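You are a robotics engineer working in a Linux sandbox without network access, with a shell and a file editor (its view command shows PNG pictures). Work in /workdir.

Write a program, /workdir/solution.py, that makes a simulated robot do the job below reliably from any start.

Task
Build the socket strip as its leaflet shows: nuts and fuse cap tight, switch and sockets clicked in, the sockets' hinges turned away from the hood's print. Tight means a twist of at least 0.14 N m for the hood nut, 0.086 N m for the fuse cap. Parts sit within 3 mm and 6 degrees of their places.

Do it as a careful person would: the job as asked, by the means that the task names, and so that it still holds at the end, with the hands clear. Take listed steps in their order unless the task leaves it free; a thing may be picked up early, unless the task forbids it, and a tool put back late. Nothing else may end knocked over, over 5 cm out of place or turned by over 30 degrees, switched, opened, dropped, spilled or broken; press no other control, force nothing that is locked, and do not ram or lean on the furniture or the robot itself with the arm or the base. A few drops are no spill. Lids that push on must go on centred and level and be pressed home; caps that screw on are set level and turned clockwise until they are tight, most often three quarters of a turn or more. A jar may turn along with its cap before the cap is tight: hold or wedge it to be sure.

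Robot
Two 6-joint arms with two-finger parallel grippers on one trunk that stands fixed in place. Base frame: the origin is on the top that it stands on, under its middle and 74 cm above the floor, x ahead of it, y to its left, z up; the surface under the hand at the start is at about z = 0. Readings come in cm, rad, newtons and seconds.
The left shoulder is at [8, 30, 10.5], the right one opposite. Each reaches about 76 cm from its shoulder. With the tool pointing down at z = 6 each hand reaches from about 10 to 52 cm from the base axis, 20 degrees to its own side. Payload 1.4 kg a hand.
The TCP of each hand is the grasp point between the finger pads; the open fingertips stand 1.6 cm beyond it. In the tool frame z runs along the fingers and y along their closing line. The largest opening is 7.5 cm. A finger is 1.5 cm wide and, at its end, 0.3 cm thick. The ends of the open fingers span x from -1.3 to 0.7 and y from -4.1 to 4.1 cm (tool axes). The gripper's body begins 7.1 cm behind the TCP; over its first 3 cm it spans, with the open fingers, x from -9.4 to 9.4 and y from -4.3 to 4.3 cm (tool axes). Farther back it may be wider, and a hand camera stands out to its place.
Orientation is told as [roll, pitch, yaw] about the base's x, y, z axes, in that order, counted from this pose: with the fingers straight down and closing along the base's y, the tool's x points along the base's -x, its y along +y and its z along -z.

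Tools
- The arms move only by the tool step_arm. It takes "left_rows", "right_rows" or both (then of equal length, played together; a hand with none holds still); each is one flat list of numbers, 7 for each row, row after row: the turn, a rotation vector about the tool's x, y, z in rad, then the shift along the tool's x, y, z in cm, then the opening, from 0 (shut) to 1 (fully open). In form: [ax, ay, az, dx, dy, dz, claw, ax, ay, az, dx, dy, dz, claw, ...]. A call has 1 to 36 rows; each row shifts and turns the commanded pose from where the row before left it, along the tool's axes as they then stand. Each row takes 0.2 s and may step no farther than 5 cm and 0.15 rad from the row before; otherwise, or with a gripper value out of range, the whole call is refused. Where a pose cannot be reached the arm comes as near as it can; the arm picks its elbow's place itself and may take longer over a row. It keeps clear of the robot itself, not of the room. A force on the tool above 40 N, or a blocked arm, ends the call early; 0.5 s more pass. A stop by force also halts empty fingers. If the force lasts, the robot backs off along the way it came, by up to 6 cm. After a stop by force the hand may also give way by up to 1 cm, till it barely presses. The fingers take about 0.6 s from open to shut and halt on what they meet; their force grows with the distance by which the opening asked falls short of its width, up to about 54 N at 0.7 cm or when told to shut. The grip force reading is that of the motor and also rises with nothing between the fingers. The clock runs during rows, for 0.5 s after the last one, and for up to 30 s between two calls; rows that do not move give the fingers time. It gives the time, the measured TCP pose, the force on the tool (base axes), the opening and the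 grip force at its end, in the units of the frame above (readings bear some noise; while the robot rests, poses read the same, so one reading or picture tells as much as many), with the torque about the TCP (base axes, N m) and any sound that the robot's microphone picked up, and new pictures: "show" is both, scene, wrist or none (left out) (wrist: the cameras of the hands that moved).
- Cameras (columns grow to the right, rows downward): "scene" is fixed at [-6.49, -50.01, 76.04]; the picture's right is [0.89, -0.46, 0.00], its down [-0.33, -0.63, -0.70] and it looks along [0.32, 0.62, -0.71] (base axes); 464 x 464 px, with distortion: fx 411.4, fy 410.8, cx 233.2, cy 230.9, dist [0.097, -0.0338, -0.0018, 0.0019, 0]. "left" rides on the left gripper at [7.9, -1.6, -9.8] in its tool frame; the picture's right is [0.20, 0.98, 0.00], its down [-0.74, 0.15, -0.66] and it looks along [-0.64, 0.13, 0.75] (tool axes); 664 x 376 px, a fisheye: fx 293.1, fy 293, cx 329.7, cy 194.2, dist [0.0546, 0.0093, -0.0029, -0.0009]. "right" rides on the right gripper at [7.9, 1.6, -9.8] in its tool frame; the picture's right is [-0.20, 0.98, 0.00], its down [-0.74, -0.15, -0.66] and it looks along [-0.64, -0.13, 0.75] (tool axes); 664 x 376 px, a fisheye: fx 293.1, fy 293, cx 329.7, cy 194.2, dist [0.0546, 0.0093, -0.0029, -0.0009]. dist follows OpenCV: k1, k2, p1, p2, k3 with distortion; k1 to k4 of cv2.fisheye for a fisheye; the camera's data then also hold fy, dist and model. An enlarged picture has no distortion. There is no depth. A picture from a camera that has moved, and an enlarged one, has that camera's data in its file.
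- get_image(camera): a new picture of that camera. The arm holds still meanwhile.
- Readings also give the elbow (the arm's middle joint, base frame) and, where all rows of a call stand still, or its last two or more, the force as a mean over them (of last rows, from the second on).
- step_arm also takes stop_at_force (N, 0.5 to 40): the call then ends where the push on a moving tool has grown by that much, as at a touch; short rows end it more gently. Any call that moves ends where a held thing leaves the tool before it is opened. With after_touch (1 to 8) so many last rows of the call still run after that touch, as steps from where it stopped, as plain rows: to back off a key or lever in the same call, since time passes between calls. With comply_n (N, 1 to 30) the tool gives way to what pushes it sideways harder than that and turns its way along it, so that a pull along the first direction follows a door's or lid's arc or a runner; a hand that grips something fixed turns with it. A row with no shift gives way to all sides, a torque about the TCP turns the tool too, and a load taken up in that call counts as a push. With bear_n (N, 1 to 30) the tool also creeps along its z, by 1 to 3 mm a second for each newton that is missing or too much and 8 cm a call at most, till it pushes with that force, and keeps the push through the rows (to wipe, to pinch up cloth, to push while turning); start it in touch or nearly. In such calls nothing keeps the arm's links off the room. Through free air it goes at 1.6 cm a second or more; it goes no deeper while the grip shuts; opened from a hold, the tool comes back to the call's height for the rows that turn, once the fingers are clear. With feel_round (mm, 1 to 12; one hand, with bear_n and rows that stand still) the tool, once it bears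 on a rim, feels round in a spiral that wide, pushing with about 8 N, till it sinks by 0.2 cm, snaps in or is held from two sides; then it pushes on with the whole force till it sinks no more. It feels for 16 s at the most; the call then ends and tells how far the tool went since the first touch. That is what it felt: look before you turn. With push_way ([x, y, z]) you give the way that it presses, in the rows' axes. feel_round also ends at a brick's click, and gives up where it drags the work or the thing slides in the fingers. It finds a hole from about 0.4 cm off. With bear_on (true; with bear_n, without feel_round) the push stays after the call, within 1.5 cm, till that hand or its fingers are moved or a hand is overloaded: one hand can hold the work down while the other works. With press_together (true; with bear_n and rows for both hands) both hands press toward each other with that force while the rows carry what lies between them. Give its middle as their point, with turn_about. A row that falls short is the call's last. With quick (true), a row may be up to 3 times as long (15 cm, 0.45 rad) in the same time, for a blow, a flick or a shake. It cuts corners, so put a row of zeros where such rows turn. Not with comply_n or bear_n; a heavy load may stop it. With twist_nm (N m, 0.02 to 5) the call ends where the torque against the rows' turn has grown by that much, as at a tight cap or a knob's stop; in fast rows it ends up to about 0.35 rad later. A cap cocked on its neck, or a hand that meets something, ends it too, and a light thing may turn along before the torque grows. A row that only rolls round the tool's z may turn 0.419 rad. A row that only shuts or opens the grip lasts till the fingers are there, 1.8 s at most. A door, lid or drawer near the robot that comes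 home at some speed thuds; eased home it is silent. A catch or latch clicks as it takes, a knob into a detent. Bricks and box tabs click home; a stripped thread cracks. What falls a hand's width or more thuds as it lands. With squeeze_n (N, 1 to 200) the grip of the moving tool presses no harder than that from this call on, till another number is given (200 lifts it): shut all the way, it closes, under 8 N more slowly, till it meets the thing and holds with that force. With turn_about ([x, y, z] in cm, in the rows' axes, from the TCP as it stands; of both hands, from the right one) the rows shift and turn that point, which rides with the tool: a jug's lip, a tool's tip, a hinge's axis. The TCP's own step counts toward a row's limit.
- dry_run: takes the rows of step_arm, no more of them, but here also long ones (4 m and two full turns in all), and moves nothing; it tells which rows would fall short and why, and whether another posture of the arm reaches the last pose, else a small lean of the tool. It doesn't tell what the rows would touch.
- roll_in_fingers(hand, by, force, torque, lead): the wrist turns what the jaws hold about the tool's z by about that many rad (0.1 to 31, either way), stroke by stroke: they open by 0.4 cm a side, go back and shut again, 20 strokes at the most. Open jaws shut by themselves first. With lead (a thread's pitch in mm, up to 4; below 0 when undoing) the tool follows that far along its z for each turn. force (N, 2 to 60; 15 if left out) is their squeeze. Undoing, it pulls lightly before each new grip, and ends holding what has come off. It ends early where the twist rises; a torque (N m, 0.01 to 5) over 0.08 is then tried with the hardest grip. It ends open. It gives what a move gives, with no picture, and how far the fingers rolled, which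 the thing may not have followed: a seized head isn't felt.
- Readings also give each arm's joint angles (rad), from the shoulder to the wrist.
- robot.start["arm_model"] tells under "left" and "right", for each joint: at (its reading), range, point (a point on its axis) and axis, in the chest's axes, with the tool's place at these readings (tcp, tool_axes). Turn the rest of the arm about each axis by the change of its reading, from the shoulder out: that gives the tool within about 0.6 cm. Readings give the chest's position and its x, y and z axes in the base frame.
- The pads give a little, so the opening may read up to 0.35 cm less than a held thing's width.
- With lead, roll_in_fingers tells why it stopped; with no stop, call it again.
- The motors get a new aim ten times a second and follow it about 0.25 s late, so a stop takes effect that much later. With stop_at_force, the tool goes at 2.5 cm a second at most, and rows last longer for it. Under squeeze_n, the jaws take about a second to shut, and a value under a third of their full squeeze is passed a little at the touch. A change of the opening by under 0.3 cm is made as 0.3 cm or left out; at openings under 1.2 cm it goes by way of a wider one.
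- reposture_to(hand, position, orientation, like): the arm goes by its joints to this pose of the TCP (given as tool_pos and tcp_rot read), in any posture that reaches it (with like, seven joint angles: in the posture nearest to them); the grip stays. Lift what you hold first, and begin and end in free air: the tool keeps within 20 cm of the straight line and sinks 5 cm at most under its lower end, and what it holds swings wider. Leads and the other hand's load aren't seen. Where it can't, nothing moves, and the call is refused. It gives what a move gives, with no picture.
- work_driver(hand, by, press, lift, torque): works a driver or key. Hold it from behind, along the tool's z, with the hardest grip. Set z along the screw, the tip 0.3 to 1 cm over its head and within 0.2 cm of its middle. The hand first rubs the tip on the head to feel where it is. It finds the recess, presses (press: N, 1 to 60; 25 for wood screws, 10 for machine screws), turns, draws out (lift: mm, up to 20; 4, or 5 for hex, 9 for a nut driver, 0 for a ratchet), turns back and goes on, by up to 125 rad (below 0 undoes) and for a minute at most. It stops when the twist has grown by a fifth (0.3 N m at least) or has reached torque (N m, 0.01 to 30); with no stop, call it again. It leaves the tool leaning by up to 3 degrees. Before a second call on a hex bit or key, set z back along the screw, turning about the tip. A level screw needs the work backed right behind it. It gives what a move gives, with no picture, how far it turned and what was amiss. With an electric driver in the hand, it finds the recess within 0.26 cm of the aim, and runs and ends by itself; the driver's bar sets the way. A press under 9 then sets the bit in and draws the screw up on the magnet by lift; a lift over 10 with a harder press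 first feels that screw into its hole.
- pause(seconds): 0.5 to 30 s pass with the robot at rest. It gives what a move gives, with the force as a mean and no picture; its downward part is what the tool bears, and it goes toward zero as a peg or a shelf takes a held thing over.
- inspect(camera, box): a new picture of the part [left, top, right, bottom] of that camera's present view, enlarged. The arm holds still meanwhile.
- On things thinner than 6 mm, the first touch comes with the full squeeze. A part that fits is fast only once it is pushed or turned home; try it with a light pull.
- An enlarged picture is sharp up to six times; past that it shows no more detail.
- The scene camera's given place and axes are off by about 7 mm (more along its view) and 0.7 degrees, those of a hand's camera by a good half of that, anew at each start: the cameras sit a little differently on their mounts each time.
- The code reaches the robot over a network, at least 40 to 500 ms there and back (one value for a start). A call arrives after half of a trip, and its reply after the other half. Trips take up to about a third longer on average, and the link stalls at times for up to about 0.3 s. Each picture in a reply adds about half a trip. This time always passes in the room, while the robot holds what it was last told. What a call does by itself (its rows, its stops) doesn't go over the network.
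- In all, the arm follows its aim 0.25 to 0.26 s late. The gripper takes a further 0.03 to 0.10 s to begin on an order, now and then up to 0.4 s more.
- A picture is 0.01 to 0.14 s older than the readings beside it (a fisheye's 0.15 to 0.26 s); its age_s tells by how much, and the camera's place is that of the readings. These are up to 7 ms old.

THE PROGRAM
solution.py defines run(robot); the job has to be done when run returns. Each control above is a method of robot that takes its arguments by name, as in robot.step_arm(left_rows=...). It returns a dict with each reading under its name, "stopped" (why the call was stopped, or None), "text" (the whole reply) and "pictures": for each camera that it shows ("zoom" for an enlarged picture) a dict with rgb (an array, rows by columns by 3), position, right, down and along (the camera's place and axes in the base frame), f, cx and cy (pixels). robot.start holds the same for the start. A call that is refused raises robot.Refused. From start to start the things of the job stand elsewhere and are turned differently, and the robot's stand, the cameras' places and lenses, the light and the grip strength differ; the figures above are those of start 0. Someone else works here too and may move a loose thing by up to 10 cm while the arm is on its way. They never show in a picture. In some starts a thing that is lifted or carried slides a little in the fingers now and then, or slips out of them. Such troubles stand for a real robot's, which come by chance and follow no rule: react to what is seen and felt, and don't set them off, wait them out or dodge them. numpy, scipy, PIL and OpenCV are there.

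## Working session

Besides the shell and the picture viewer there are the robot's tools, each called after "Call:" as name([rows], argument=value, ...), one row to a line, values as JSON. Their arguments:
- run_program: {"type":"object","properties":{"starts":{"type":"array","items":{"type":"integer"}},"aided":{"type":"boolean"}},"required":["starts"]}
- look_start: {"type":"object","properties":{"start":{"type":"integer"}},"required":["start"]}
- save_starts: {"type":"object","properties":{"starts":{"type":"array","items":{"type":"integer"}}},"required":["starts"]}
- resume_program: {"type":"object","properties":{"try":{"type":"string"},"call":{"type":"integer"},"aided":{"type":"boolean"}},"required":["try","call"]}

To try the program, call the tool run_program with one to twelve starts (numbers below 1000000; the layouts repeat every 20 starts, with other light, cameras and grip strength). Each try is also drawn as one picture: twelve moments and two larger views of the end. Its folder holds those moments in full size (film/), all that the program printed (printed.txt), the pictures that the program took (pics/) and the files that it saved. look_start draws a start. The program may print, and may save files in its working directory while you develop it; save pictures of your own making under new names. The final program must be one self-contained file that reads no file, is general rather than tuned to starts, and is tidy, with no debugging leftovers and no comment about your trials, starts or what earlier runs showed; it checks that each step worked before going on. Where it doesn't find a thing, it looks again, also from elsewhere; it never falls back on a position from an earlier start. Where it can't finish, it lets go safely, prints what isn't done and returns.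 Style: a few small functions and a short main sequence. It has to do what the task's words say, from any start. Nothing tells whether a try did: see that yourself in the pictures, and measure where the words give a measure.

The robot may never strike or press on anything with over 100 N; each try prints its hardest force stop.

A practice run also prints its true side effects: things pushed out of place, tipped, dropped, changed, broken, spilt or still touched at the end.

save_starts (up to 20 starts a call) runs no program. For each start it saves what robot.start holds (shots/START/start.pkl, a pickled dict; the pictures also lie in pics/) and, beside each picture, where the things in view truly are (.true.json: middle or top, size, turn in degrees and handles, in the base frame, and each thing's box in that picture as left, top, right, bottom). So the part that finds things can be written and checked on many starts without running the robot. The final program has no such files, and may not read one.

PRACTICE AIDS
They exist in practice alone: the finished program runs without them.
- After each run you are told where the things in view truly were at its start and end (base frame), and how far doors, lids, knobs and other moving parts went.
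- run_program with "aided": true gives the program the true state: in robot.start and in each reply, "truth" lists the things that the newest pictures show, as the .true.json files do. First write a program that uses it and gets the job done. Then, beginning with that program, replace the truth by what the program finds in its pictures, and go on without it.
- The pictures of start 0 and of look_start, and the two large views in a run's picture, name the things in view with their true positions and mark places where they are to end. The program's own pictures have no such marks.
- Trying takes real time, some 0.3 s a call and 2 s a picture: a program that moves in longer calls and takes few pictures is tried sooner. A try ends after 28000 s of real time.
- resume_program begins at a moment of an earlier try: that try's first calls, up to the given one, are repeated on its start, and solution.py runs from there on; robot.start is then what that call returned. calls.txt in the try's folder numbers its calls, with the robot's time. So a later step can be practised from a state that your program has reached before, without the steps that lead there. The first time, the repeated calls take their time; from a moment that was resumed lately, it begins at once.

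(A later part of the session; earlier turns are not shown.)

```bash
cd /workdir; wc -l src/*.py; cat src/h_scene.py
```

```text
    48 src/a_geometry.py
    99 src/b_solids.py
   138 src/c_shapes.py
   190 src/d_vision.py
   245 src/e_arm.py
   139 src/f_parts.py
    79 src/g_top.py
   128 src/h_scene.py
   133 src/i_motion.py
   204 src/j_plan.py
   125 src/k_search.py
   120 src/l_work.py
   192 src/m_fit.py
   194 src/n_fasten.py
    59 src/o_main.py
  2093 total
# ---------------------------------------------------------------- what is known of the workplace


class Scene:
    """The arms and the parts. Parts that are seated become one shape with the strip."""

    def __init__(self, robot):
        self.robot = robot
        self.arms = [Arm(robot, hand) for hand in ("left", "right")]
        self.arms[0].partner, self.arms[1].partner = self.arms[::-1]
        self.strip, self.holder = Part("base", base_shape(), 360), Part("holder", holder_shape(), 90)
        self.kit = kit()
        self.fuse = next(part for part in self.kit if part.kind == "fuse")
        self.parts = [self.strip, self.holder, *self.kit]
        self.calibration = Calibration(self.arms, self.parts)
        self.seated, self.spots = [], []
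        self.set_workplace(None)

    def set_workplace(self, frame):
        """Note where the leaflet stands, and with it all else that is fixed."""
        self.workplace, self.fixtures = frame, []
        for shapes, place in ((mount_shapes(), shift()), (workplace_shapes(), frame)):
            for shape in shapes if place is not None else []:
                self.fixtures.append(Part("fixture", shape, 360))
                self.fixtures[-1].frame = place

    def make_room(self, part):
        """The leaflet's foot cannot be where a part has been seen to stand."""
        x, y, _ = apply(inv(self.workplace) @ part.frame, part.shape.points).T
        self.set_workplace(self.workplace @ shift(np.clip(x[abs(y) < 21].max(initial=-1) + 0.1, 0, 1)))

    def lying(self, but=None):
        """The parts that are known to be on the table."""
        held = [arm.load for arm in self.arms]
        return [part for part in self.parts if part.frame is not None and part is not but and part not in held]

    def is_known(self, part):
        """Whether this is the strip and the work on it has begun."""
        return part is self.strip and self.workplace is not None

    def obstacles(self, but):
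        return self.lying(but) + self.fixtures

    def seat(self, part):
        self.seated.append(part)
        part.frame = None
        solids = [moved(each.seat, solid) for each in self.seated for solid in each.shape.solids]
        self.strip.shape = Shape(solids + base_shape().solids)
        if part.kind == "hood":
            self.strip.name = "strip"

    def around(self, picture, body):
        """The bodies that may hide a body in the picture, or show behind it."""
        arm = picture.arm
        bodies = [part.body for part in self.lying()]
        if arm.load:
            bodies.append(Body(arm.load.shape, picture.tool @ arm.grip))
        low, high = picture.bounds(body)
        near = [picture.fingers]
        for other in bodies:
            first, last = picture.bounds(other)
            if other.shape is not body.shape and (first < high).all() and (last > low).all():
                near.append(other)
        return near

    def match(self, picture, body, spread):
        """Fit a body whose pose has this covariance: roughly first if it may be far off."""
        others, prior, size = self.around(picture, body), body.frame, np.ptp(body.shape.points, axis=0).max()
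        reach = min(2.5 * np.sqrt(np.diag(spread)[:3].max()), size / 2 + 0.3, 4)
        if reach > 0.6:
            body = body._replace(frame=slide(picture, body, others, reach))
        swing = size * np.sqrt(spread[5, 5]) * picture.f / norm(prior[:3, 3] - picture.eye)
        fit = refine(picture, body, others, prior, spread, (40, 28, 20, 12, 6, 3)[0 if size < 10 and swing > 25 else 2:])
        if size > 10:
            way = scan(picture, body._replace(frame=fit.frame), others, 0, 6)
            if abs(way[0, 3]) > 0.1:
                rival = refine(picture, body._replace(frame=fit.frame @ way), others, prior @ way, spread)
                fit = rival if rival.quality > fit.quality + 0.02 * abs(way[0, 3]) else fit
        return fit

    def measure(self, picture, part, least=GOOD):
        """Fit a part where it is thought to be; a good fit corrects its place and the arm's error."""
        spread, level = self.calibration.expect(picture, part)[1], np.diag([1, 1, 1, 0.15, 0.15, 1])
        # A lean must fit clearly better than none, as edges that run side by side are easily mixed up.
        fit = max((self.match(picture, part.body, each) for each in (spread, level @ spread @ level)), key=lambda fit:
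                  fit.quality - 0.012 * norm(twist(inv(part.frame) @ fit.frame)[3:5] / np.sqrt(np.diag(spread)[3:5])))
        seen = inv(picture.tool) @ fit.frame
        if fit.quality > least:
            if not part.is_near(fit.frame, 0.9, 8):
                self.calibration.forget(part, 3, 10)
            self.calibration.learn(picture, part, fit)
        return fit._replace(frame=picture.tool @ seen)

    def spot(self, pictures, part, middle, reach, closely=False):
        """The best fit of a part that stands within reach of the middle; closely, in a new picture of each likely place."""
        found, others = [(0, Fit(None, 0, 0, None))], [other for other in self.obstacles(but=part) if other.frame[2, 3] < 0.2]
        places = likely_places(pictures, part, middle[:2], reach, others)[:3 if closely else 8]
        if self.is_known(part):
            places = [(score, [frame for frame in frames if abs(heading(inv(part.frame) @ frame)) <= 90])
                      for score, frames in [(places[0][0] if places else 0, [part.frame]), *places]]
        for score, frames in places:
            if score + SURE < max(merit for merit, _ in found) - 0.2:
                break
            picture = max(pictures, key=lambda picture: clarity(picture, part, frames[0]))
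            if closely:
                picture = picture.arm.picture(apply(frames[0], part.centre), part.radius + 2.5)
            doubt = np.degrees(self.calibration.doubt(picture.arm))
            spread = leeway([0.5, 0.5, 0.12 + 0.3 * doubt], [1 + doubt, 1 + doubt, 3 if part.is_long else 10])
            if part.fallen:
                frames, spread = part.fallen_frames(frames[0]), leeway([0.8, 0.8, 0.5], 7)
            fit = best(self.match(picture, Body(part.shape, frame), spread) for frame in frames)
            if fit.count > 12 and not any(within(other, other.frame, apply(fit.frame, part.centre), 0) for other in others):
                found.append((score + fit.quality, fit))
        return max(found, key=lambda pair: pair[0])[1]

    def place(self, part, frame, pictures):
        """Take a part to stand at about the frame, and measure it in the pictures that show it."""
        self.calibration.forget(part, 3, 10)
        if part.fallen:
            return part.lie(frame, pictures[-1].eye)
        part.frame = flat(frame)
        for picture in sorted(pictures, key=lambda picture: -clarity(picture, part, part.frame))[:8]:
            if (visibility(picture, apply(part.frame, part.shape.points)[None]) > 0.1).mean() > 0.75:
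                self.measure(picture, part)
                for each in pictures:
                    each.update()
        if part is self.holder:
            self.fuse.frame = part.frame @ shift(z=0.4)
```

```bash
cd /workdir; cat /tmp/t5.py; tail -30 /tmp/rp/049_start348/trace.txt; cat dev/fake.py
```

```text
exec(open('/workdir/dev/prod.py').read()); exec(open('/workdir/dev/harness.py').read()); exec(open('/workdir/dev/fake.py').read())
try: replay('049_start348',625,650)
except AssertionError as e: print('diverged',e)
print(''.join(open('res.txt').readlines()[-4:]))
[633] step_arm {'left_rows': 9} t 1522.9 [12.22, 7.67, 10.7] F [-0.5, 0.1, -2.5] w 4.31 
[634]   fit socket q=0.64 n=597 d=[ 0.   -0.09  0.35] [ 0.6  0.1 -0.8]
[634] RES    grip off (+0 -13 +35|+0.6 +0.1 -0.8) w 4.31
[635] step_arm {'left_rows': 15} t 1527.2 [33.85, 25.75, 9.21] F [-0.3, 0.2, 1.2] w 4.31 
[636]   fit strip q=0.30 n=222 d=[ 0.24  0.14 -0.36] [2.3 0.3 0. ]
[636]   fit strip q=0.28 n=219 d=[ 0.24 -0.15 -0.15] [-0.1 -0.  -0.1]
[636]   fit socket q=0.52 n=528 d=[-0.    0.11 -0.07] [ 1.2 -0.   0.1]
[636] RES   sight (-30 +13 +314|+1.1 +0.5 +0.5) base [-0.1 -0.2] w 4.31
[637] step_arm {'left_rows': 21} t 1534.4 [33.91, 25.5, 6.66] F [1.1, -0.8, 0.5] w 4.31 
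[637] RES     peck -2 +9 +59 F0
[638] step_arm {'left_rows': 13} t 1537.8 [33.87, 25.53, 6.15] F [-2.1, -0.1, 0.5] w 4.31 
[638] RES     peck -5 +0 +9 F0
[639]   fit strip q=0.21 n=219 d=[ 0.    0.34 -0.43] [0.6 0.4 0.1]
[639]   fit strip q=0.17 n=221 d=[ 0.07  0.35 -0.51] [ 0.1 -0.   0.2]
[639]   fit socket q=0.49 n=482 d=[-0.   -0.05  0.04] [-0.9  0.1 -0.1]
[639] RES   sight (-9 -36 +52|-1.6 -0.3 -0.0) base [ 0.2 -0.1] w 4.31
[640] step_arm {'left_rows': 1} t 1541.5 [33.86, 25.53, 6.17] F [0.6, 0.2, -0.6] w 4.31 
[641] step_arm {'left_rows': 1} t 1543.0 [33.85, 25.53, 6.17] F [0.4, 0.1, 0.2] w 5.11 
[642] step_arm {'left_rows': 7} t 1545.2 [33.69, 25.5, 7.56] F [-0.6, 0.4, -2.3] w 5.11 
[643]   fit strip q=0.22 n=233 d=[-0.07  0.01 -0.26] [ 1.   0.  -0.3]
[643]   fit strip q=0.26 n=233 d=[ 5.48 -0.02 -0.31] [ 0.  -0.  -0.2]
[643]   fit socket q=0.05 n=354 d=[0.07 0.01 0.19] [1.5 1.  0.4]
[643]   fit socket q=0.04 n=311 d=[-0.04  0.11  0.01] [ 0.  -0.8  2.7]
[643] RES FAILURE the socket is not to be seen at its seat
[643] RES SEARCH strip
[644] dry_run {'left_rows': 5} t None None F None w None every row is in reach
[645] step_arm {'left_rows': 7} t 1550.8 [33.76, 24.21, 15.61] F [0.0, 0.1, -1.9] w 7.5 
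[646]   spot strip q=0.55 n=386 (33.2 29.5 0.1|-84)
[646] RES place strip (33.0 29.6 0.0|-84)
[647] step_arm {'left_rows': 10} t 1556.8 [27.31, 35.15, 21.24] F [2.3, -2.0, 2.9] w 7.5 
# replays a recorded run: Fake(run,first) answers each call after `first` with the recorded reply
class Done(Exception): pass
def read_log(run):
    f=open(f'/workdir/runs/{run}/log.pkl','rb')
    while True:
        try: yield pickle.load(f)
        except EOFError: return
class Fake:
    class Refused(Exception): pass
    def __init__(s,run,first=0,last=10**9):
        s.log=read_log(run); s.start=_unpack(next(s.log)); s.first=first; s.last=last
    def __getattr__(s,name):
        def call(**k):
            for n,nm,kk,r in s.log:
                if n>s.last: break
                if n>s.first:
                    assert nm==name,(n,nm,name)
                    if isinstance(r,str): raise s.Refused(r)
                    return _unpack(r)
            raise Done
        return call
def replay(run,first,last):
    """scene after replaying from a checkpoint (or the start) up to call last; also the frames of the stack"""
    d='/tmp/rp/'+run; os.makedirs(d,exist_ok=True); os.chdir(d); open('res.txt','w'); open('fits.pkl','w')
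    try:
        if first: scene=resume(Fake(run,first,last),run,first,True); go_on(scene)
        else: scene=Scene(Tap(Fake(run,0,last),0,True)); survey(scene); go_on(scene)
    except Done as e:
        tb=e.__traceback__; stack={}
        while tb: stack[tb.tb_frame.f_code.co_name]=tb.tb_frame.f_locals; tb=tb.tb_next
        return scene,stack
    return scene,{}
```

```bash
cd /workdir; cat src/l_work.py src/m_fit.py
```

```text
# ---------------------------------------------------------------- picking and placing

SQUEEZE = {"fuse": 15, "hood": 30}
HARDEST = 200


def in_fingers(arm, along, turn):
    """The covariance of the load's pose: it can slide along the pads and turn about the closing line."""
    back = np.kron(np.eye(2), arm.grip[:3, :3].T)
    return back @ leeway([along, 0.07, 0.6 * along], [0.2 + 0.25 * turn, turn, 0.5 + 0.25 * turn]) @ back.T


def measure_load(scene, picture, along, turn):
    """Fit the part in the hand; a good fit corrects the grip."""
    arm = picture.arm
    fit = scene.match(picture, Body(arm.load.shape, picture.tool @ arm.grip), in_fingers(arm, along, turn))
    if fit.quality > GOOD:
        arm.grip = inv(picture.tool) @ fit.frame
    return fit.quality > GOOD


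def look_at_load(scene, arm):
    """Find how the load lies in the fingers, even if it has slid."""
    part = arm.load
    picture = arm.picture(apply(arm.tool @ arm.grip, (part.low + part.high) / 2), max(part.radius + 1.5, 4))
    return measure_load(scene, picture, 0.2, 1) or measure_load(scene, picture, 0.6, 10)


def grasp(arm, tool, width, squeeze):
    """Bring the open fingers round something that is so wide, and close them."""
    move(arm, shift(z=0.25) @ tool)
    settle(arm, tool, 0.12, 2)
    if norm((arm.tool - tool)[:3, 3] * [1, 1, 0.7]) > 0.5:
        arm.snags.append(arm.read)
        raise Failure(f"the {arm.hand} hand does not get to its grip")
    arm.play([arm.read])
    set_fingers(arm, 0, squeeze_n=squeeze)
    if abs(arm.width + 0.05 - width) > 0.4:
        set_fingers(arm, min(max(width, arm.width) + 1, WIDEST))
        raise Failure(f"the {arm.hand} fingers missed their grip")


def reach_for(scene, part, grip, least):
    """Bring the open hand over a part; returns whether that is seen where it was thought to be, and within reach."""
    before, tool = part.frame, tool_for(grip.hold, grip.tilt, grip.lean)
    grip.arm.opening = grip.gape
    travel(grip.arm, raised(grip.arm, part.frame @ tool, apply(part.frame, part.shape.points)[:, 2].max() + 1))
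    for _ in range(3):
        expected = inv(grip.arm.tool) @ part.frame
        if not confirm(scene, grip.arm, part, least):
            search(scene, part)
            return False
        if norm((inv(grip.arm.tool) @ part.frame - expected)[:3, 3]) < 0.5:
            break
    return part.is_near(before, 1.5, 12) and risk(scene, grip.arm, part, part.frame @ tool, grip.gape, 1.8) < np.inf


def pick(scene, part, grip):
    arm = grip.arm
    grasp(arm, part.frame @ tool_for(grip.hold, grip.tilt, grip.lean), grip.hold.width, SQUEEZE.get(part.kind, 45))
    # The pads centre the part; the rest is as the hand has met it.
    ideal, met = inv(holding(part, grip)), inv(arm.tool) @ part.frame
    along, _, down = apply(met, grip.hold.tips) - apply(ideal, grip.hold.tips)
    arm.load, arm.grip, part.fallen = part, shift(along, 0, down) @ ideal, False
    if part.frame[2, 3] > 0.2:
        ease_up(arm, 2)
    travel(arm, raised(arm, arm.tool))
    if not look_at_load(scene, arm) and (part is not scene.fuse or arm.width < 0.3):  # the glass fuse may hardly show
        raise Failure(f"the {part.name} is not to be seen in the fingers")


def release(arm):
    """Open the fingers a little round the load."""
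    part = arm.load
    part.frame, arm.load = arm.tool @ arm.grip, None
    arm.play([arm.read])
    set_fingers(arm, WIDEST if part.kind == "hood" else max(arm.width + 0.8, 1.3))


def let_go(arm):
    """Release the load and draw the fingers off it."""
    part = arm.load
    release(arm)
    ease_up(arm, apply(part.frame, part.shape.points)[:, 2].max() - lowest(arm, arm.tool) + 0.8)


def put_down(scene, arm, wish=None):
    """Put the load on a free place of the table."""
    part, place = arm.load, choose_place(scene, arm, wish)
    travel(arm, shift(z=1) @ place @ inv(arm.grip))
    arm.play(shaking(straight(arm, arm.tool, shift(z=-0.15) @ place @ inv(arm.grip), 0.2), 1.2, 0.6))
    if (arm.tool @ arm.grip - place)[2, 3] > 0.8:
        arm.snags.append(arm.read)
        raise Failure(f"the {part.name} does not get down to the table")
    let_go(arm)
    part.frame = flat(part.frame)


def set_aside(scene, arm):
    look_at_load(scene, arm)
    put_down(scene, arm)


def fetch(scene, part):
    """Take the part in a grip that can seat it, by way of a free place if need be; returns the arm."""
    least = SURE
    for _ in range(7):
        for arm in scene.arms:
            if arm.load is part:
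                return arm
        grip, part.held_to_fit = choose_grip(scene, part)
        if part.held_to_fit:
            part.seat = inv(scene.strip.frame) @ shift(z=-FITS[part.kind].entry) @ grip.goal
        if not reach_for(scene, part, grip, least if part.frame[2, 3] < 0.2 or part is scene.fuse else FAIR):
            least = GOOD
            continue
        pick(scene, part, grip)
        if not part.held_to_fit:
            put_down(scene, grip.arm, grip.goal)
    raise Failure(f"the {part.name} cannot be brought to hand")
# ---------------------------------------------------------------- bringing parts into their seats

# Heights over the seat at which a part first meets it and at which it comes to rest, and the spacing of trial spots.
# A part with a square foot goes in with one corner first: that corner, its dips in degrees and how far inside it starts.
Fitting = namedtuple("Fitting", "entry rest spacing corner dips insets", defaults=[(0, 0)] * 3)
FITS = {
    "bar": Fitting(0.58, 0, 0),
    "gland": Fitting(1.8, 0, 0.06, (0.13, 1.29), (12, 8), (0.14, 0.25)),
    "block": Fitting(0.5, 0.1, 0.06, (0.9, 1.9), (10, 5), (0.25, 0.25)),
    "hood": Fitting(1.9, -0.06, 0.1),
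    "nut": Fitting(1.7, 0.6, 0.06),
    "fuse": Fitting(2.63, 1.2, 0.035),
    "cap": Fitting(0.76, 0.55, 0.035),
    "switch": Fitting(1.78, 0.7, 0.06, (0.98, 1.39), (8, 6), (0.25, 0.25)),
    "socket": Fitting(1.33, 0.2, 0.035),
}


def seat_picture(scene, arm, part):
    return arm.picture(apply(scene.strip.frame @ part.seat, (0, 0, 0.5 + FITS[part.kind].entry)),
                       min(max(part.radius + 2, 6), 12))


def look_at_seat(scene, arm, part, least=FAINT):
    """A picture of a part's seat, and where that is."""
    picture = seat_picture(scene, arm, part)
    scene.calibration.forget(scene.strip, 0.4, 2)
    strip = scene.measure(picture, scene.strip, least)
    if strip.quality < least:
        raise Failure("the strip is not where it was")
    return picture, strip.frame @ part.seat


def sight(scene, arm, least=FAINT):
    """Look at the load and the strip together; returns where the load's seat is."""
    picture, goal = look_at_seat(scene, arm, arm.load, least)
    if not measure_load(scene, picture, 0.1, 0.7):
        look_at_load(scene, arm)
    return goal


def seating(scene, arm, part, heights):
    """Look for a part that was let go at these heights over its seat; returns the seat and its pose from there."""
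    picture, goal = look_at_seat(scene, arm, part)
    spread = leeway([0.23, 0.2, 0.23], 3) if part.symmetry else leeway([0.05, 0.05, 0.23], 1)
    fit = best(scene.match(picture, Body(part.shape, goal @ shift(z=z)), spread) for z in heights)
    if fit.quality < FAIR:
        if part.missed or not part.entered:
            part.frame, part.entered = None, False
        part.missed = True
        raise Failure(f"the {part.name} is not to be seen at its seat")
    part.frame = fit.frame
    return goal, inv(goal) @ fit.frame


def trace(arm, goal, tool, places, step=0.1, size=1.2):
    """Shake the tool along a line of places; they are shifts of its pose in the goal's frame."""
    places = np.array(places, float)
    way = [np.linspace(a, b, 2 + int(norm(b - a) / step))[1:] for a, b in zip(places, places[1:])]
    arm.play(shaking([arm.solve(goal @ shift(*place) @ tool) for place in np.vstack(way)], size, size))


def near_side(scene, arm):
    """The direction across the strip toward an arm."""
    across, middle = scene.strip.frame[:3, 1], scene.strip.frame[:3, 3]
    return across * np.sign(across @ (arm.chain.foot - middle))


def approach(scene, arm):
    """Carry the load to its seat. A socket's pins need more height; the hood stays aside, as it would hide the strip."""
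    part = arm.load
    over = shift(z=FITS[part.kind].entry + (1.8 if part.kind == "socket" else 1)) @ scene.strip.frame @ part.seat @ inv(arm.grip)
    if part.kind == "hood":
        over = raised(arm, shift(*8 * near_side(scene, arm)) @ over, 6.7)
    travel(arm, over)


def hover(scene, arm):
    """Bring the load over its seat; returns where that is. In doubt, the strip is looked for from higher up."""
    approach(scene, arm)
    with contextlib.suppress(Failure):
        return sight(scene, arm, FAIR if arm.load.kind == "socket" else GOOD)
    search(scene, scene.strip)
    approach(scene, arm)
    return sight(scene, arm)


def offset(arm, goal):
    """Where the load is from its goal."""
    return (inv(goal) @ arm.tool @ arm.grip)[:3, 3]


def level_way(top, bottom):
    return [shift(z=z) for z in [top] * 4 + list(np.linspace(top, bottom, max(8, int((top - bottom) / 0.17))))]


def corner_way(fit, sides):
    """Poses over the seat: a corner dips in, slides into the mouth's corner, and the part comes upright."""
    keys = np.array([(-1, 0.35, 1), (-1, -0.3, 1), (0.5, -0.35, 1), (0.6, -0.65, 0), (0.3, -0.75, 0)])
    corner, insets, dips = np.multiply(sides, [fit.corner, fit.insets, fit.dips])
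    way = []
    for share in [0] * 5 + list(np.linspace(0, 4, 30)):
        inset, z, dip = (np.interp(share, range(5), column) for column in keys.T)
        way.append(shift(*corner + inset * insets, fit.entry + z) @ spin(-dip * dips[1], dip * dips[0]) @ shift(*-corner))
    return way


def corner_ways(scene, arm, goal):
    """The ways in with a corner first for which the hand has room, the best first."""
    part, fit = arm.load, FITS[arm.load.kind]
    ways = [corner_way(fit, sides) for sides in itertools.product((1, -1), repeat=2)]
    costs = [risk(scene, arm, part, goal @ shift(z=0.15) @ way[12] @ inv(arm.grip), arm.width) for way in ways]
    upright = level_way(fit.entry + 0.4, fit.entry - 0.75)
    return [ways[index] for index in np.argsort(costs) if costs[index] < np.inf] or [upright]


def peck(arm, goal, spot, way):
    """Follow a way down on a spot of the goal with the load; returns where it has got to."""
    arm.play(shaking([arm.solve(goal @ shift(*spot) @ frame @ inv(arm.grip)) for frame in way], 1.8, 1.3))
    return offset(arm, goal)


def spiral(count, spacing):
    return spacing * np.sqrt(count) * np.array([np.cos(2.4 * count), np.sin(2.4 * count)])


def sunk(fit):
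    """How far below its first touch a part is surely in the mouth of its seat."""
    return min(0.6 * (fit.entry - fit.rest), 0.33)


def tip_in(scene, arm, goal):
    """Get a square foot into the mouth of its seat, one corner first; returns where the seat is."""
    fit, ways = FITS[arm.load.kind], corner_ways(scene, arm, goal)
    for tries in range(8):
        peck(arm, goal, spiral(tries // 2, fit.spacing), ways[tries % len(ways)])
        goal = sight(scene, arm)
        if offset(arm, goal)[2] < fit.entry - sunk(fit):
            return goal
    raise Failure(f"the {arm.load.name} does not enter its seat")


def tap_round(arm, goal, spots, drop):
    """Tap spot after spot with the load; returns whether it went down by the drop into the mouth of its seat."""
    fit, bias = FITS[arm.load.kind], np.zeros(2)
    for tries, spot in enumerate(spots):
        top = max(offset(arm, goal)[2], fit.entry + 0.4)
        *landed, height = peck(arm, goal, spot - bias, level_way(top, fit.entry - max(drop + 0.45, 0.75)))
        if height < fit.entry - drop:
            return True
        bias += np.clip(landed - spot, -0.2, 0.2) / (tries + 1.5)
    return False


def sight_in_touch(scene, arm):
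    """Where the seat is, seen with the load on its rim; that height corrects the distance, which is seen poorly."""
    goal, fit = sight(scene, arm), FITS[arm.load.kind]
    ray, error = (arm.tool @ arm.mount - arm.tool @ arm.grip)[:3, 3], offset(arm, goal)[2] - fit.entry
    on_rim = abs(error) < min(fit.entry - fit.rest + 0.09, 0.45)
    return shift(*ray / ray[2] * error * on_rim) @ goal


def tap_in(scene, arm, goal):
    """Get the load into the mouth of its seat; returns where that is.

    The cap drops so little that it first touches beside the mouth, to have a height to compare with."""
    fit = FITS[arm.load.kind]
    if tap_round(arm, goal, [np.array([0.2 * (arm.load.kind == "cap"), 0])], 0.53):
        return goal
    for turn in range(6):
        goal = sight_in_touch(scene, arm)
        if tap_round(arm, goal, [spiral(6 * turn + count, fit.spacing * count / 5) for count in range(6)], sunk(fit)):
            return goal
    raise Failure(f"the {arm.load.name} does not enter its seat")


def sink(arm, goal):
    """Work the load down from the mouth of its seat; returns whether it got to where it comes to rest."""
    fit, misses = FITS[arm.load.kind], 0
    place = offset(arm, goal)
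    while place[2] > fit.rest + 0.2 and misses < 10:
        way = level_way(place[2] + 0.3 * (misses > 0), max(place[2] - 0.7, fit.rest - 0.4))
        reached = peck(arm, goal, place[:2] + spiral(misses, fit.spacing), way)
        place, misses = (reached, 0) if reached[2] < max(place[2] - 0.25, fit.rest + 0.2) else (place, misses + 1)
    return not misses


def insert(scene, arm):
    """Bring the load from wherever it is into its seat, and as far down as it will go."""
    goal = (tip_in if any(FITS[arm.load.kind].dips) else tap_in)(scene, arm, hover(scene, arm))
    if arm.load.kind != "cap":
        sink(arm, goal)
```

```bash
cd /workdir; cat src/n_fasten.py src/o_main.py src/k_search.py
```

```text
# ---------------------------------------------------------------- the ways in which parts are fitted

TWIST = 0.2  # N m at which a nut or the cap is left
SNAP_FORCES = (37, 41, 45)
PRESS_POINTS = {"switch": (0, -0.3, 2.42), "socket": (0, 0, 3.73)}  # the switch's is on the rocker's low half


def sweep(arm, goal, tool, x):
    """Push a bar from side to side between the open fingers, so that its ends pass over their slots."""
    set_fingers(arm, 1.0)
    trace(arm, goal, tool, [(x, y, 0) for y in (0, 0.6, -0.6, 0.6, 0)], 0.12)


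def nudge(arm, goal, tool, push):
    """Draw a bar along by the push with a light grip, and sweep it."""
    x = (inv(goal) @ arm.tool)[0, 3] - tool[0, 3]
    set_fingers(arm, 0, squeeze_n=6)
    trace(arm, goal, tool, [(x, 0, 0), (x + push, 0, 0)], 0.08)
    sweep(arm, goal, tool, x + push - 0.15 * np.sign(push))


def bar_rest(scene, arm, part, goal, tool):
    """Look at a bar from where both its ends show; returns its seat, its pose from there and which ends are up."""
    ease_up(arm, 1.4)
    arm.opening = 3.5
    move(arm, goal @ shift(z=1.6) @ tool @ shift(1.5))
    picture, goal = look_at_seat(scene, arm, part)
    fits, lift = {}, FITS["bar"].entry
    for low, high in itertools.product((0, 1), repeat=2):
        frame = goal @ shift(z=lift * (low + high) / 2) @ pose(turn=(0, lift * (low - high) / (2 * part.high[0]), 0))
        fits[low, high] = scene.match(picture, Body(part.shape, frame), leeway([0.23, 0.15, 0.05], [2, 0.25, 1]))
    ends = max(fits, key=lambda ends: fits[ends].quality)
    if fits[ends].quality < FAIR:
        part.frame = None
        raise Failure(f"the {part.name} is not to be seen at its seat")
    part.frame = fits[ends].frame
    return goal, inv(goal) @ part.frame, ends


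def lay_bar(scene, arm, part):
    """Set a bar on its slots and nudge it till its own weight drops it in, one end after the other."""
    goal, near = hover(scene, arm), np.sign(arm.grip[0, 0])
    held = inv(arm.grip)
    tool = pointing((held[0, 3], 0, 0.85 + FINGERTIP), heading(held @ DOWN))
    x, touch = -0.3 * near, held[2, 3] + FITS["bar"].entry - tool[2, 3]
    trace(arm, goal, tool, [(x, 0, touch + 1), (x, 0, touch + 0.4), (x, 0, touch - 0.1)], 0.07, 1.6)
    arm.load, part.frame = None, goal
    sweep(arm, goal, tool, x)
    push = 0.8 * near
    for _ in range(8):
        nudge(arm, goal, tool, push)
        goal, off, (low, high) = bar_rest(scene, arm, part, goal, tool)
        if not low and not high and norm(off[:2, 3]) < 0.2:
            return ease_up(arm, 1)
        if abs(off[1, 3]) > 0.3:
            raise Failure(f"the {part.name} has gone down beside its slots")
        push = 0.55 * (low - high) - off[0, 3] if low != high else -0.4 * np.sign(off[0, 3]) - off[0, 3]
        arm.opening = 1.3
        trace(arm, goal, tool, [(0, off[1, 3], z) for z in (1.6, 1, 0)], 0.15)
    raise Failure(f"the {part.name} does not drop into its slots")


def check_home(scene, arm, part, height):
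    _, off = seating(scene, arm, part, [0, 0.5])
    if norm(off[:2, 3]) > 0.3 or off[2, 3] > height:
        raise Failure(f"the {part.name} has not gone home")


def set_in(scene, arm, part):
    """Fit a part that its own weight takes home."""
    insert(scene, arm)
    let_go(arm)
    check_home(scene, arm, part, 0.3)


def lower_hood(scene, arm):
    """Bring the hood over the studs and down into the base's rim; returns whether it got there."""
    goal, fit = hover(scene, arm), FITS["hood"]
    move(arm, raised(arm, goal @ inv(arm.grip), 6.4))
    trace(arm, goal, inv(arm.grip), [(0, 0, 6), (0, 0, fit.entry + 0.5)], 0.3)
    spots = [spiral(max(count - 1, 0), fit.spacing) for count in range(8)]
    return tap_round(arm, goal, spots, sunk(fit)) and (sink(arm, goal) or offset(arm, goal)[2] < 0.22)


def hood_is_down(scene, picture, part):
    """Whether the hood, seen from the side, stands upright and as deep in the base's rim as it should."""
    hood = best(scene.match(picture, Body(part.shape, part.frame @ shift(z=z)), leeway([0.5, 0.5, 0.3], [3, 1, 2]))
                for z in (0, 0.5))
    base = Body(scene.strip.shape, hood.frame @ shift(z=-0.3) @ inv(part.seat))
    height = 0.3 - scan(picture, base, [picture.fingers, Body(part.shape, hood.frame)], 2, 0.6)[2, 3]
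    return hood.quality > FAIR and height < 0.3 and abs(hood.frame[2, 1]) < np.radians(2.2)


def set_hood(scene, arm, part):
    """Fit the hood and look at both its ends; if it rides on the rim, it is taken off again."""
    if not any(lower_hood(scene, arm) for _ in range(4)):
        raise Failure("the hood does not go down")
    let_go(arm)
    scene.strip.frame = flat(part.frame @ inv(part.seat))
    part.frame, (x, y, _) = scene.strip.frame @ part.seat, near_side(scene, arm)
    travel(arm, raised(arm, pointing(part.middle + [6 * x, 6 * y, 0], np.degrees(np.arctan2(-y, -x)), 15), 10.5))
    if not all(hood_is_down(scene, arm.picture(apply(part.frame, (end, 0, 1.7)), 6.5), part) for end in both(12)):
        fetch(scene, part)
        raise Failure("the hood rides on the base's rim")


def start_in(scene, arm, part):
    """Leave the part in its seat to be fastened, unless it is there from an earlier attempt."""
    if not part.entered:
        insert(scene, arm)
        if norm(offset(arm, sight(scene, arm))[:2]) > 0.65:
            raise Failure(f"the {part.name} has gone down beside its seat")
        let_go(arm)
        part.entered = True


def come_over(arm, tool):
    if norm((arm.tool - tool)[:2, 3]) > 2:
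        travel(arm, tool)


def drop_fuse(scene, arm, part):
    start_in(scene, arm, part)
    part.shape = fuse_shape(side=(70, 70, 70), top=(128, 128, 128))
    come_over(arm, scene.strip.frame @ part.seat @ shift(z=2.5) @ inv(arm.grip))
    check_home(scene, arm, part, 0.6)


def yaw_span(arm, point):
    """The first and the last heading, going clockwise, that the wrist can roll to over a point."""
    runs = itertools.groupby(range(360, -361, -10), lambda yaw: arm.room(pointing((*point[:2], 2), yaw)) > 0.08)
    yaws = max((list(yaws) for fine, yaws in runs if fine), key=len, default=[])
    if len(yaws) < 12:
        raise Failure(f"the {arm.hand} hand has no room to turn")
    return yaws[0], yaws[-1]


def stroke(arm, point, width, yaws):
    """Grip a knob at the point and turn it through the yaws, pressing down so that the strip cannot turn along.

    Returns after how many degrees the twist rose, if it did."""
    now = np.mean(yaws) + wrap(heading(arm.tool @ DOWN) - np.mean(yaws))
    back = np.linspace(now, yaws[0], 2 + int(abs(now - yaws[0]) / 8))
    arm.play([arm.solve(pointing(point, yaw)) for yaw in back] + shaking([arm.solve(pointing(point, yaws[0]))] * 5, 1.8, 0.6))
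    set_fingers(arm, 0, squeeze_n=HARDEST)
    if abs(arm.width + 0.1 - width) > 0.4:
        raise Failure("the fingers missed the knob")
    route = [pushing(arm, arm.solve(pointing(point, yaw)), 22) for yaw in yaws]
    arm.play(route[:1] * 2)
    stopped = not arm.play(route, twist_nm=TWIST)
    arm.play([arm.read])
    set_fingers(arm, width + 1.2)
    return abs(wrap(yaws[0] - heading(arm.tool @ DOWN))) if stopped else np.inf


def screw_on(scene, arm, part):
    """Fit a nut or the cap: it is tight when it is down and the twist rises again at once in a slow stroke."""
    width, stopped = HOLDS[part.kind][0].width, False
    start_in(scene, arm, part)
    arm.opening = width + 1.2
    over = apply(scene.strip.frame @ part.seat, (0, 0, 2.6 + FINGERTIP))
    come_over(arm, pointing(over, yaw_span(arm, over)[0] - 10))
    for count in range(24):
        if stopped or count % 4 == 0:
            goal, off = seating(scene, arm, part, [0, 0.4])
            point = apply(goal, (0, 0, 0.7 + FINGERTIP))
            first, last = yaw_span(arm, point)
        slowly = stopped and (off[2, 3] < 0.3 or count > 5)
        yaws = np.arange(50, -50, -3) + (first + last) / 2 if slowly else np.arange(first, last, -7.5)
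        turned = stroke(arm, point, width, yaws)
        if slowly and turned < 30:
            return ease_up(arm, 2)
        stopped = turned < np.inf
    raise Failure(f"the {part.name} does not get tight")


def snap_in(scene, arm, part):
    """Press a part home with the shut fingertips on its top, till it is heard to snap."""
    start_in(scene, arm, part)
    tool = pointing(np.add(PRESS_POINTS[part.kind], (0, 0, FINGERTIP)), heading(inv(arm.grip) @ DOWN))
    come_over(arm, scene.strip.frame @ part.seat @ shift(z=1.5) @ tool)
    goal, off = seating(scene, arm, part, [0.1, 0.6])
    set_fingers(arm, 0, squeeze_n=15)
    for force in SNAP_FORCES:
        trace(arm, goal, tool, [(0, 0, off[2, 3] + z) for z in (0.9, 0.5, -0.25)])
        press(arm, force)
        ease_up(arm, 0.9)
        if arm.snaps + arm.partner.snaps > sum(each.kind in PRESS_POINTS for each in scene.seated):
            return
    raise Failure(f"the {part.name} does not click in")


FITTERS = {"bar": lay_bar, "gland": set_in, "block": set_in, "hood": set_hood, "nut": screw_on, "fuse": drop_fuse,
           "cap": screw_on, "switch": snap_in, "socket": snap_in}
# ---------------------------------------------------------------- the job


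def take_stock(scene, part, anew):
    """After a mishap: get the hands clear and find the strip and a lost part; to begin anew, the part is put down."""
    hints = [(scene.strip.frame @ part.seat)[:3, 3]]
    for arm in scene.arms:
        if arm.load and part.entered:
            release(arm)
        elif arm.load and arm.width < HOLDS[part.kind][0].width / 3:
            part.frame, arm.load, hints = None, None, [arm.tool[:3, 3] * [1, 1, 0]] * 2 + [part.middle]
        get_clear(arm)
    search(scene, scene.strip)
    part.fallen |= part.frame is None or (part in scene.lying() and part.frame[2, 3] < 0.2)
    if part.frame is None:
        search(scene, part, hints)
    for arm in scene.arms:
        if not arm.load:
            park(arm)
        elif (anew or not part.held_to_fit) and part is not scene.fuse:
            set_aside(scene, arm)


def mount(scene, part):
    arm = None
    for attempt in range(5):
        try:
            if attempt:
                take_stock(scene, part, anew=attempt > 1)
            arm = arm if part.entered else fetch(scene, part)
            FITTERS[part.kind](scene, arm, part)
            return scene.seat(part)
        except (Failure, scene.robot.Refused) as failure:
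            print(f"{part.name}: {failure}")
    raise Failure(f"the {part.name} could not be fitted")


def withdraw(scene):
    """Put down whatever is still held and fold the arms up."""
    for arm in scene.arms:
        with contextlib.suppress(Failure, scene.robot.Refused):
            if arm.load and arm.load.entered:
                release(arm)
            get_clear(arm)
            if arm.load:
                set_aside(scene, arm)
            park(arm)


def run(robot):
    scene = Scene(robot)
    try:
        survey(scene)
        for part in scene.kit:
            mount(scene, part)
        print("The socket strip is built.")
    except (Failure, robot.Refused) as failure:
        print(f"Stopped: {failure}. Not fitted:", ", ".join(part.name for part in scene.kit if part not in scene.seated))
    withdraw(scene)
# ---------------------------------------------------------------- finding things

# The order in which parts are looked for: those that could be taken for others come first.
SEARCH_ORDER = ["hood", "socket", "switch", "block", "cap", "holder", "bar", "gland", "nut"]
WORK_AREA = (-26, 2.5, 0), np.array([26, 34.5])  # its middle, from the leaflet's foot, and half its size
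EYE_HEIGHT = 26


def viewpoints(scene, points, earlier, arms):
    """Arms and tool poses for looking at points on the table: the best first, and not as pictures were taken before."""
    middle, options = np.mean(points, axis=0) * [1, 1, 0], []
    for arm, yaw, tilt, side in itertools.product(arms, range(0, 360, 20), (-15, 0, 15, 30, 45), (-0.45, 0, 0.45)):
        tool = pointing((0, 0, 0), yaw, tilt)
        ray = (tool @ arm.mount)[:3, :3] @ (side, -0.45, 1)
        tool = shift(*middle + EYE_HEIGHT * ray / ray[2] - (tool @ arm.mount)[:3, 3]) @ tool
        tool = shift(z=max(CRUISE + 1 - lowest(arm, tool), 0)) @ tool
        if arm.room(tool) > ROOM and norm((tool[:3, 3] - arm.chain.foot)[:2]) > 21:
            across, down, depth = apply(inv(tool @ arm.mount), points).T
            angles, hidden = arm.solve(tool), arm.load is not None and arm.load.kind == "hood" and not side
            cost = 25 * (1 - (ray[2] / norm(ray)) ** 4) + 12 * np.hypot(across / depth, 1.8 * (down / depth + 0.45)).max()
            cost += sum(15 * max(1 - norm(angles - picture.read), 0) for picture in earlier if picture.arm is arm)
            cost += 2 * norm(angles - arm.read) + 50 * (hidden or load_gap(arm, angles) < 9)
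            options.append((cost, arm, tool))
    return [option[1:] for option in sorted(options, key=lambda option: option[0])]


def view(scene, points, earlier=(), arms=None):
    """A list with a wide picture of points on the table; it is empty if no hand can get there."""
    arms = arms or [arm for arm in scene.arms if arm.load] or scene.arms
    for arm, tool in viewpoints(scene, points, earlier, arms)[:12]:
        if clearance(scene, arm.load, tool, WIDEST) == 1 and can_reach(arm, tool, WIDEST):
            if not arm.load:
                arm.opening = WIDEST
            with contextlib.suppress(Failure):
                travel(arm, tool)
            return [arm.picture(apply(arm.tool @ arm.mount, (0, 0, 10)), 1000)]
    return []


def search(scene, part, hints=()):
    """Look for a part where it was or seems to be, then all over the work area; returns the pictures that this took."""
    part = scene.holder if part is scene.fuse and not part.fallen else part
    near = [] if part.frame is None else [part.ends(part.frame)] * 3
    pictures, least = [], GOOD if part is scene.strip else SURE
    for points in near + [[spot] for spot in [*hints, *scene.spots * 2]]:
        for _ in range(3):
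            latest = view(scene, points, pictures)
            pictures += latest
            fit = latest and scene.spot(latest, part, np.mean(points, axis=0), 18, closely=not part.is_long)
            if not fit or fit.quality < least - 0.12:
                break
            if fit.quality > least and clarity(latest[0], part, fit.frame) > 0.1 or fit.quality > SURE and scene.is_known(part):
                scene.place(part, fit.frame, pictures[-2:])
                return pictures
            points = part.ends(fit.frame)
    raise Failure(f"the {part.name} is not to be seen")


def find_workplace(scene, pictures):
    """The workplace reaches from the yellow line on the base's right to the wooden foot of the leaflet behind it."""
    x, y = scene.strip.frame[:2, 3]
    ahead, right = level_grid((x + 10, y - 14), (x + 36, y + 14), 0), level_grid((x - 15, y - 44), (x + 15, y - 18), 0)
    wood, yellow = likeness(pictures, ahead, WOOD).mean(0), likeness(pictures, right, YELLOW).mean(1)
    rise = wood[GRID:] - wood[:-GRID]
    if min(rise.max(), yellow.max()) < 0.08:
        raise Failure("the bounds of the workplace are not to be seen")
    scene.set_workplace(shift(ahead[0, rise.argmax(), 0] + 0.2, right[yellow.argmax(), 0, 1] + 31.1))


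def find_part(scene, pictures, part):
    """Find a part in pictures of the work area. Black ones, which look like shadows, always get a closer look."""
    middle, reach = apply(scene.workplace, WORK_AREA[0]), WORK_AREA[1]
    fit = scene.spot(pictures, part, middle, reach)
    if fit.quality > SURE and SIGNS[part.name][0] != BLACK:
        return scene.place(part, fit.frame, pictures)
    frames = [fit.frame] if fit.quality > FAIR else []
    frames += [tries[0] for _, tries in likely_places(pictures, part, middle[:2], reach, scene.obstacles(but=part))[:4]]
    search(scene, part, [apply(frame, part.centre) for frame in frames])


def survey(scene):
    """Find the base, look over the work area round it and note where the parts are."""
    for arm in scene.arms:
        arm.reset_aim()
        park(arm)
        if not any(find_fingers(arm.picture(arm.tool[:3, 3], radius)) for radius in (5.6, 7, 4.8)):
            raise Failure(f"the {arm.hand} camera does not show its fingers")
    scene.spots = [(32, y, 0) for y in (20, 5, 35, -10, 50, -25)]
    pictures = search(scene, scene.strip)
    rows = [[(x, y, 0) for x in (-18, -2, 14)][::way] for y, way in ((28, 1), (10, -1), (-8, 1), (-26, -1))]
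    scene.spots = list(scene.strip.frame[:3, 3] + np.vstack(rows))
    for count, spot in enumerate(scene.spots[::-1]):
        pictures += view(scene, [spot], arms=scene.arms[1:] if count < 3 else scene.arms)
    scene.place(scene.strip, scene.strip.frame, pictures)
    find_workplace(scene, pictures)
    for part in (part for kind in SEARCH_ORDER for part in scene.parts if part.kind == kind):
        find_part(scene, pictures, part)
    for picture in pictures:
        picture.update()
    find_workplace(scene, pictures)


def confirm(scene, arm, part, least):
    """Look closely at a part under the hand and correct its place; returns whether it was seen there."""
    in_holder = part is scene.fuse and not part.fallen and part.frame[2, 3] < 1
    part = scene.holder if in_holder else part
    picture = arm.picture(part.middle, max(part.radius + 1.5, 4.5))
    if part.fallen:
        fit = scene.match(picture, part.body, leeway(0.6, 6))
        if fit.quality > least:
            part.lie(fit.frame, picture.eye)
        if part.fallen:
            return fit.quality > least
    scene.calibration.forget(part, 0.4, 4)
    fit = scene.match(picture, part.body, scene.calibration.expect(picture, part)[1])
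    if part.frame[2, 3] < 0.2 and part.radius < 4:
        rival = scene.spot([picture], part, part.middle, 2.5)
        if rival.quality > max(fit.quality + 0.015, least) and not part.is_near(rival.frame, 0.5, 10):
            fit, part.frame = rival, flat(rival.frame)
    if fit.quality > least:
        scene.measure(picture, part, FAIR)
        scene.make_room(part)
    if in_holder:
        scene.fuse.frame = part.frame @ shift(z=0.4)
    return fit.quality > least
```

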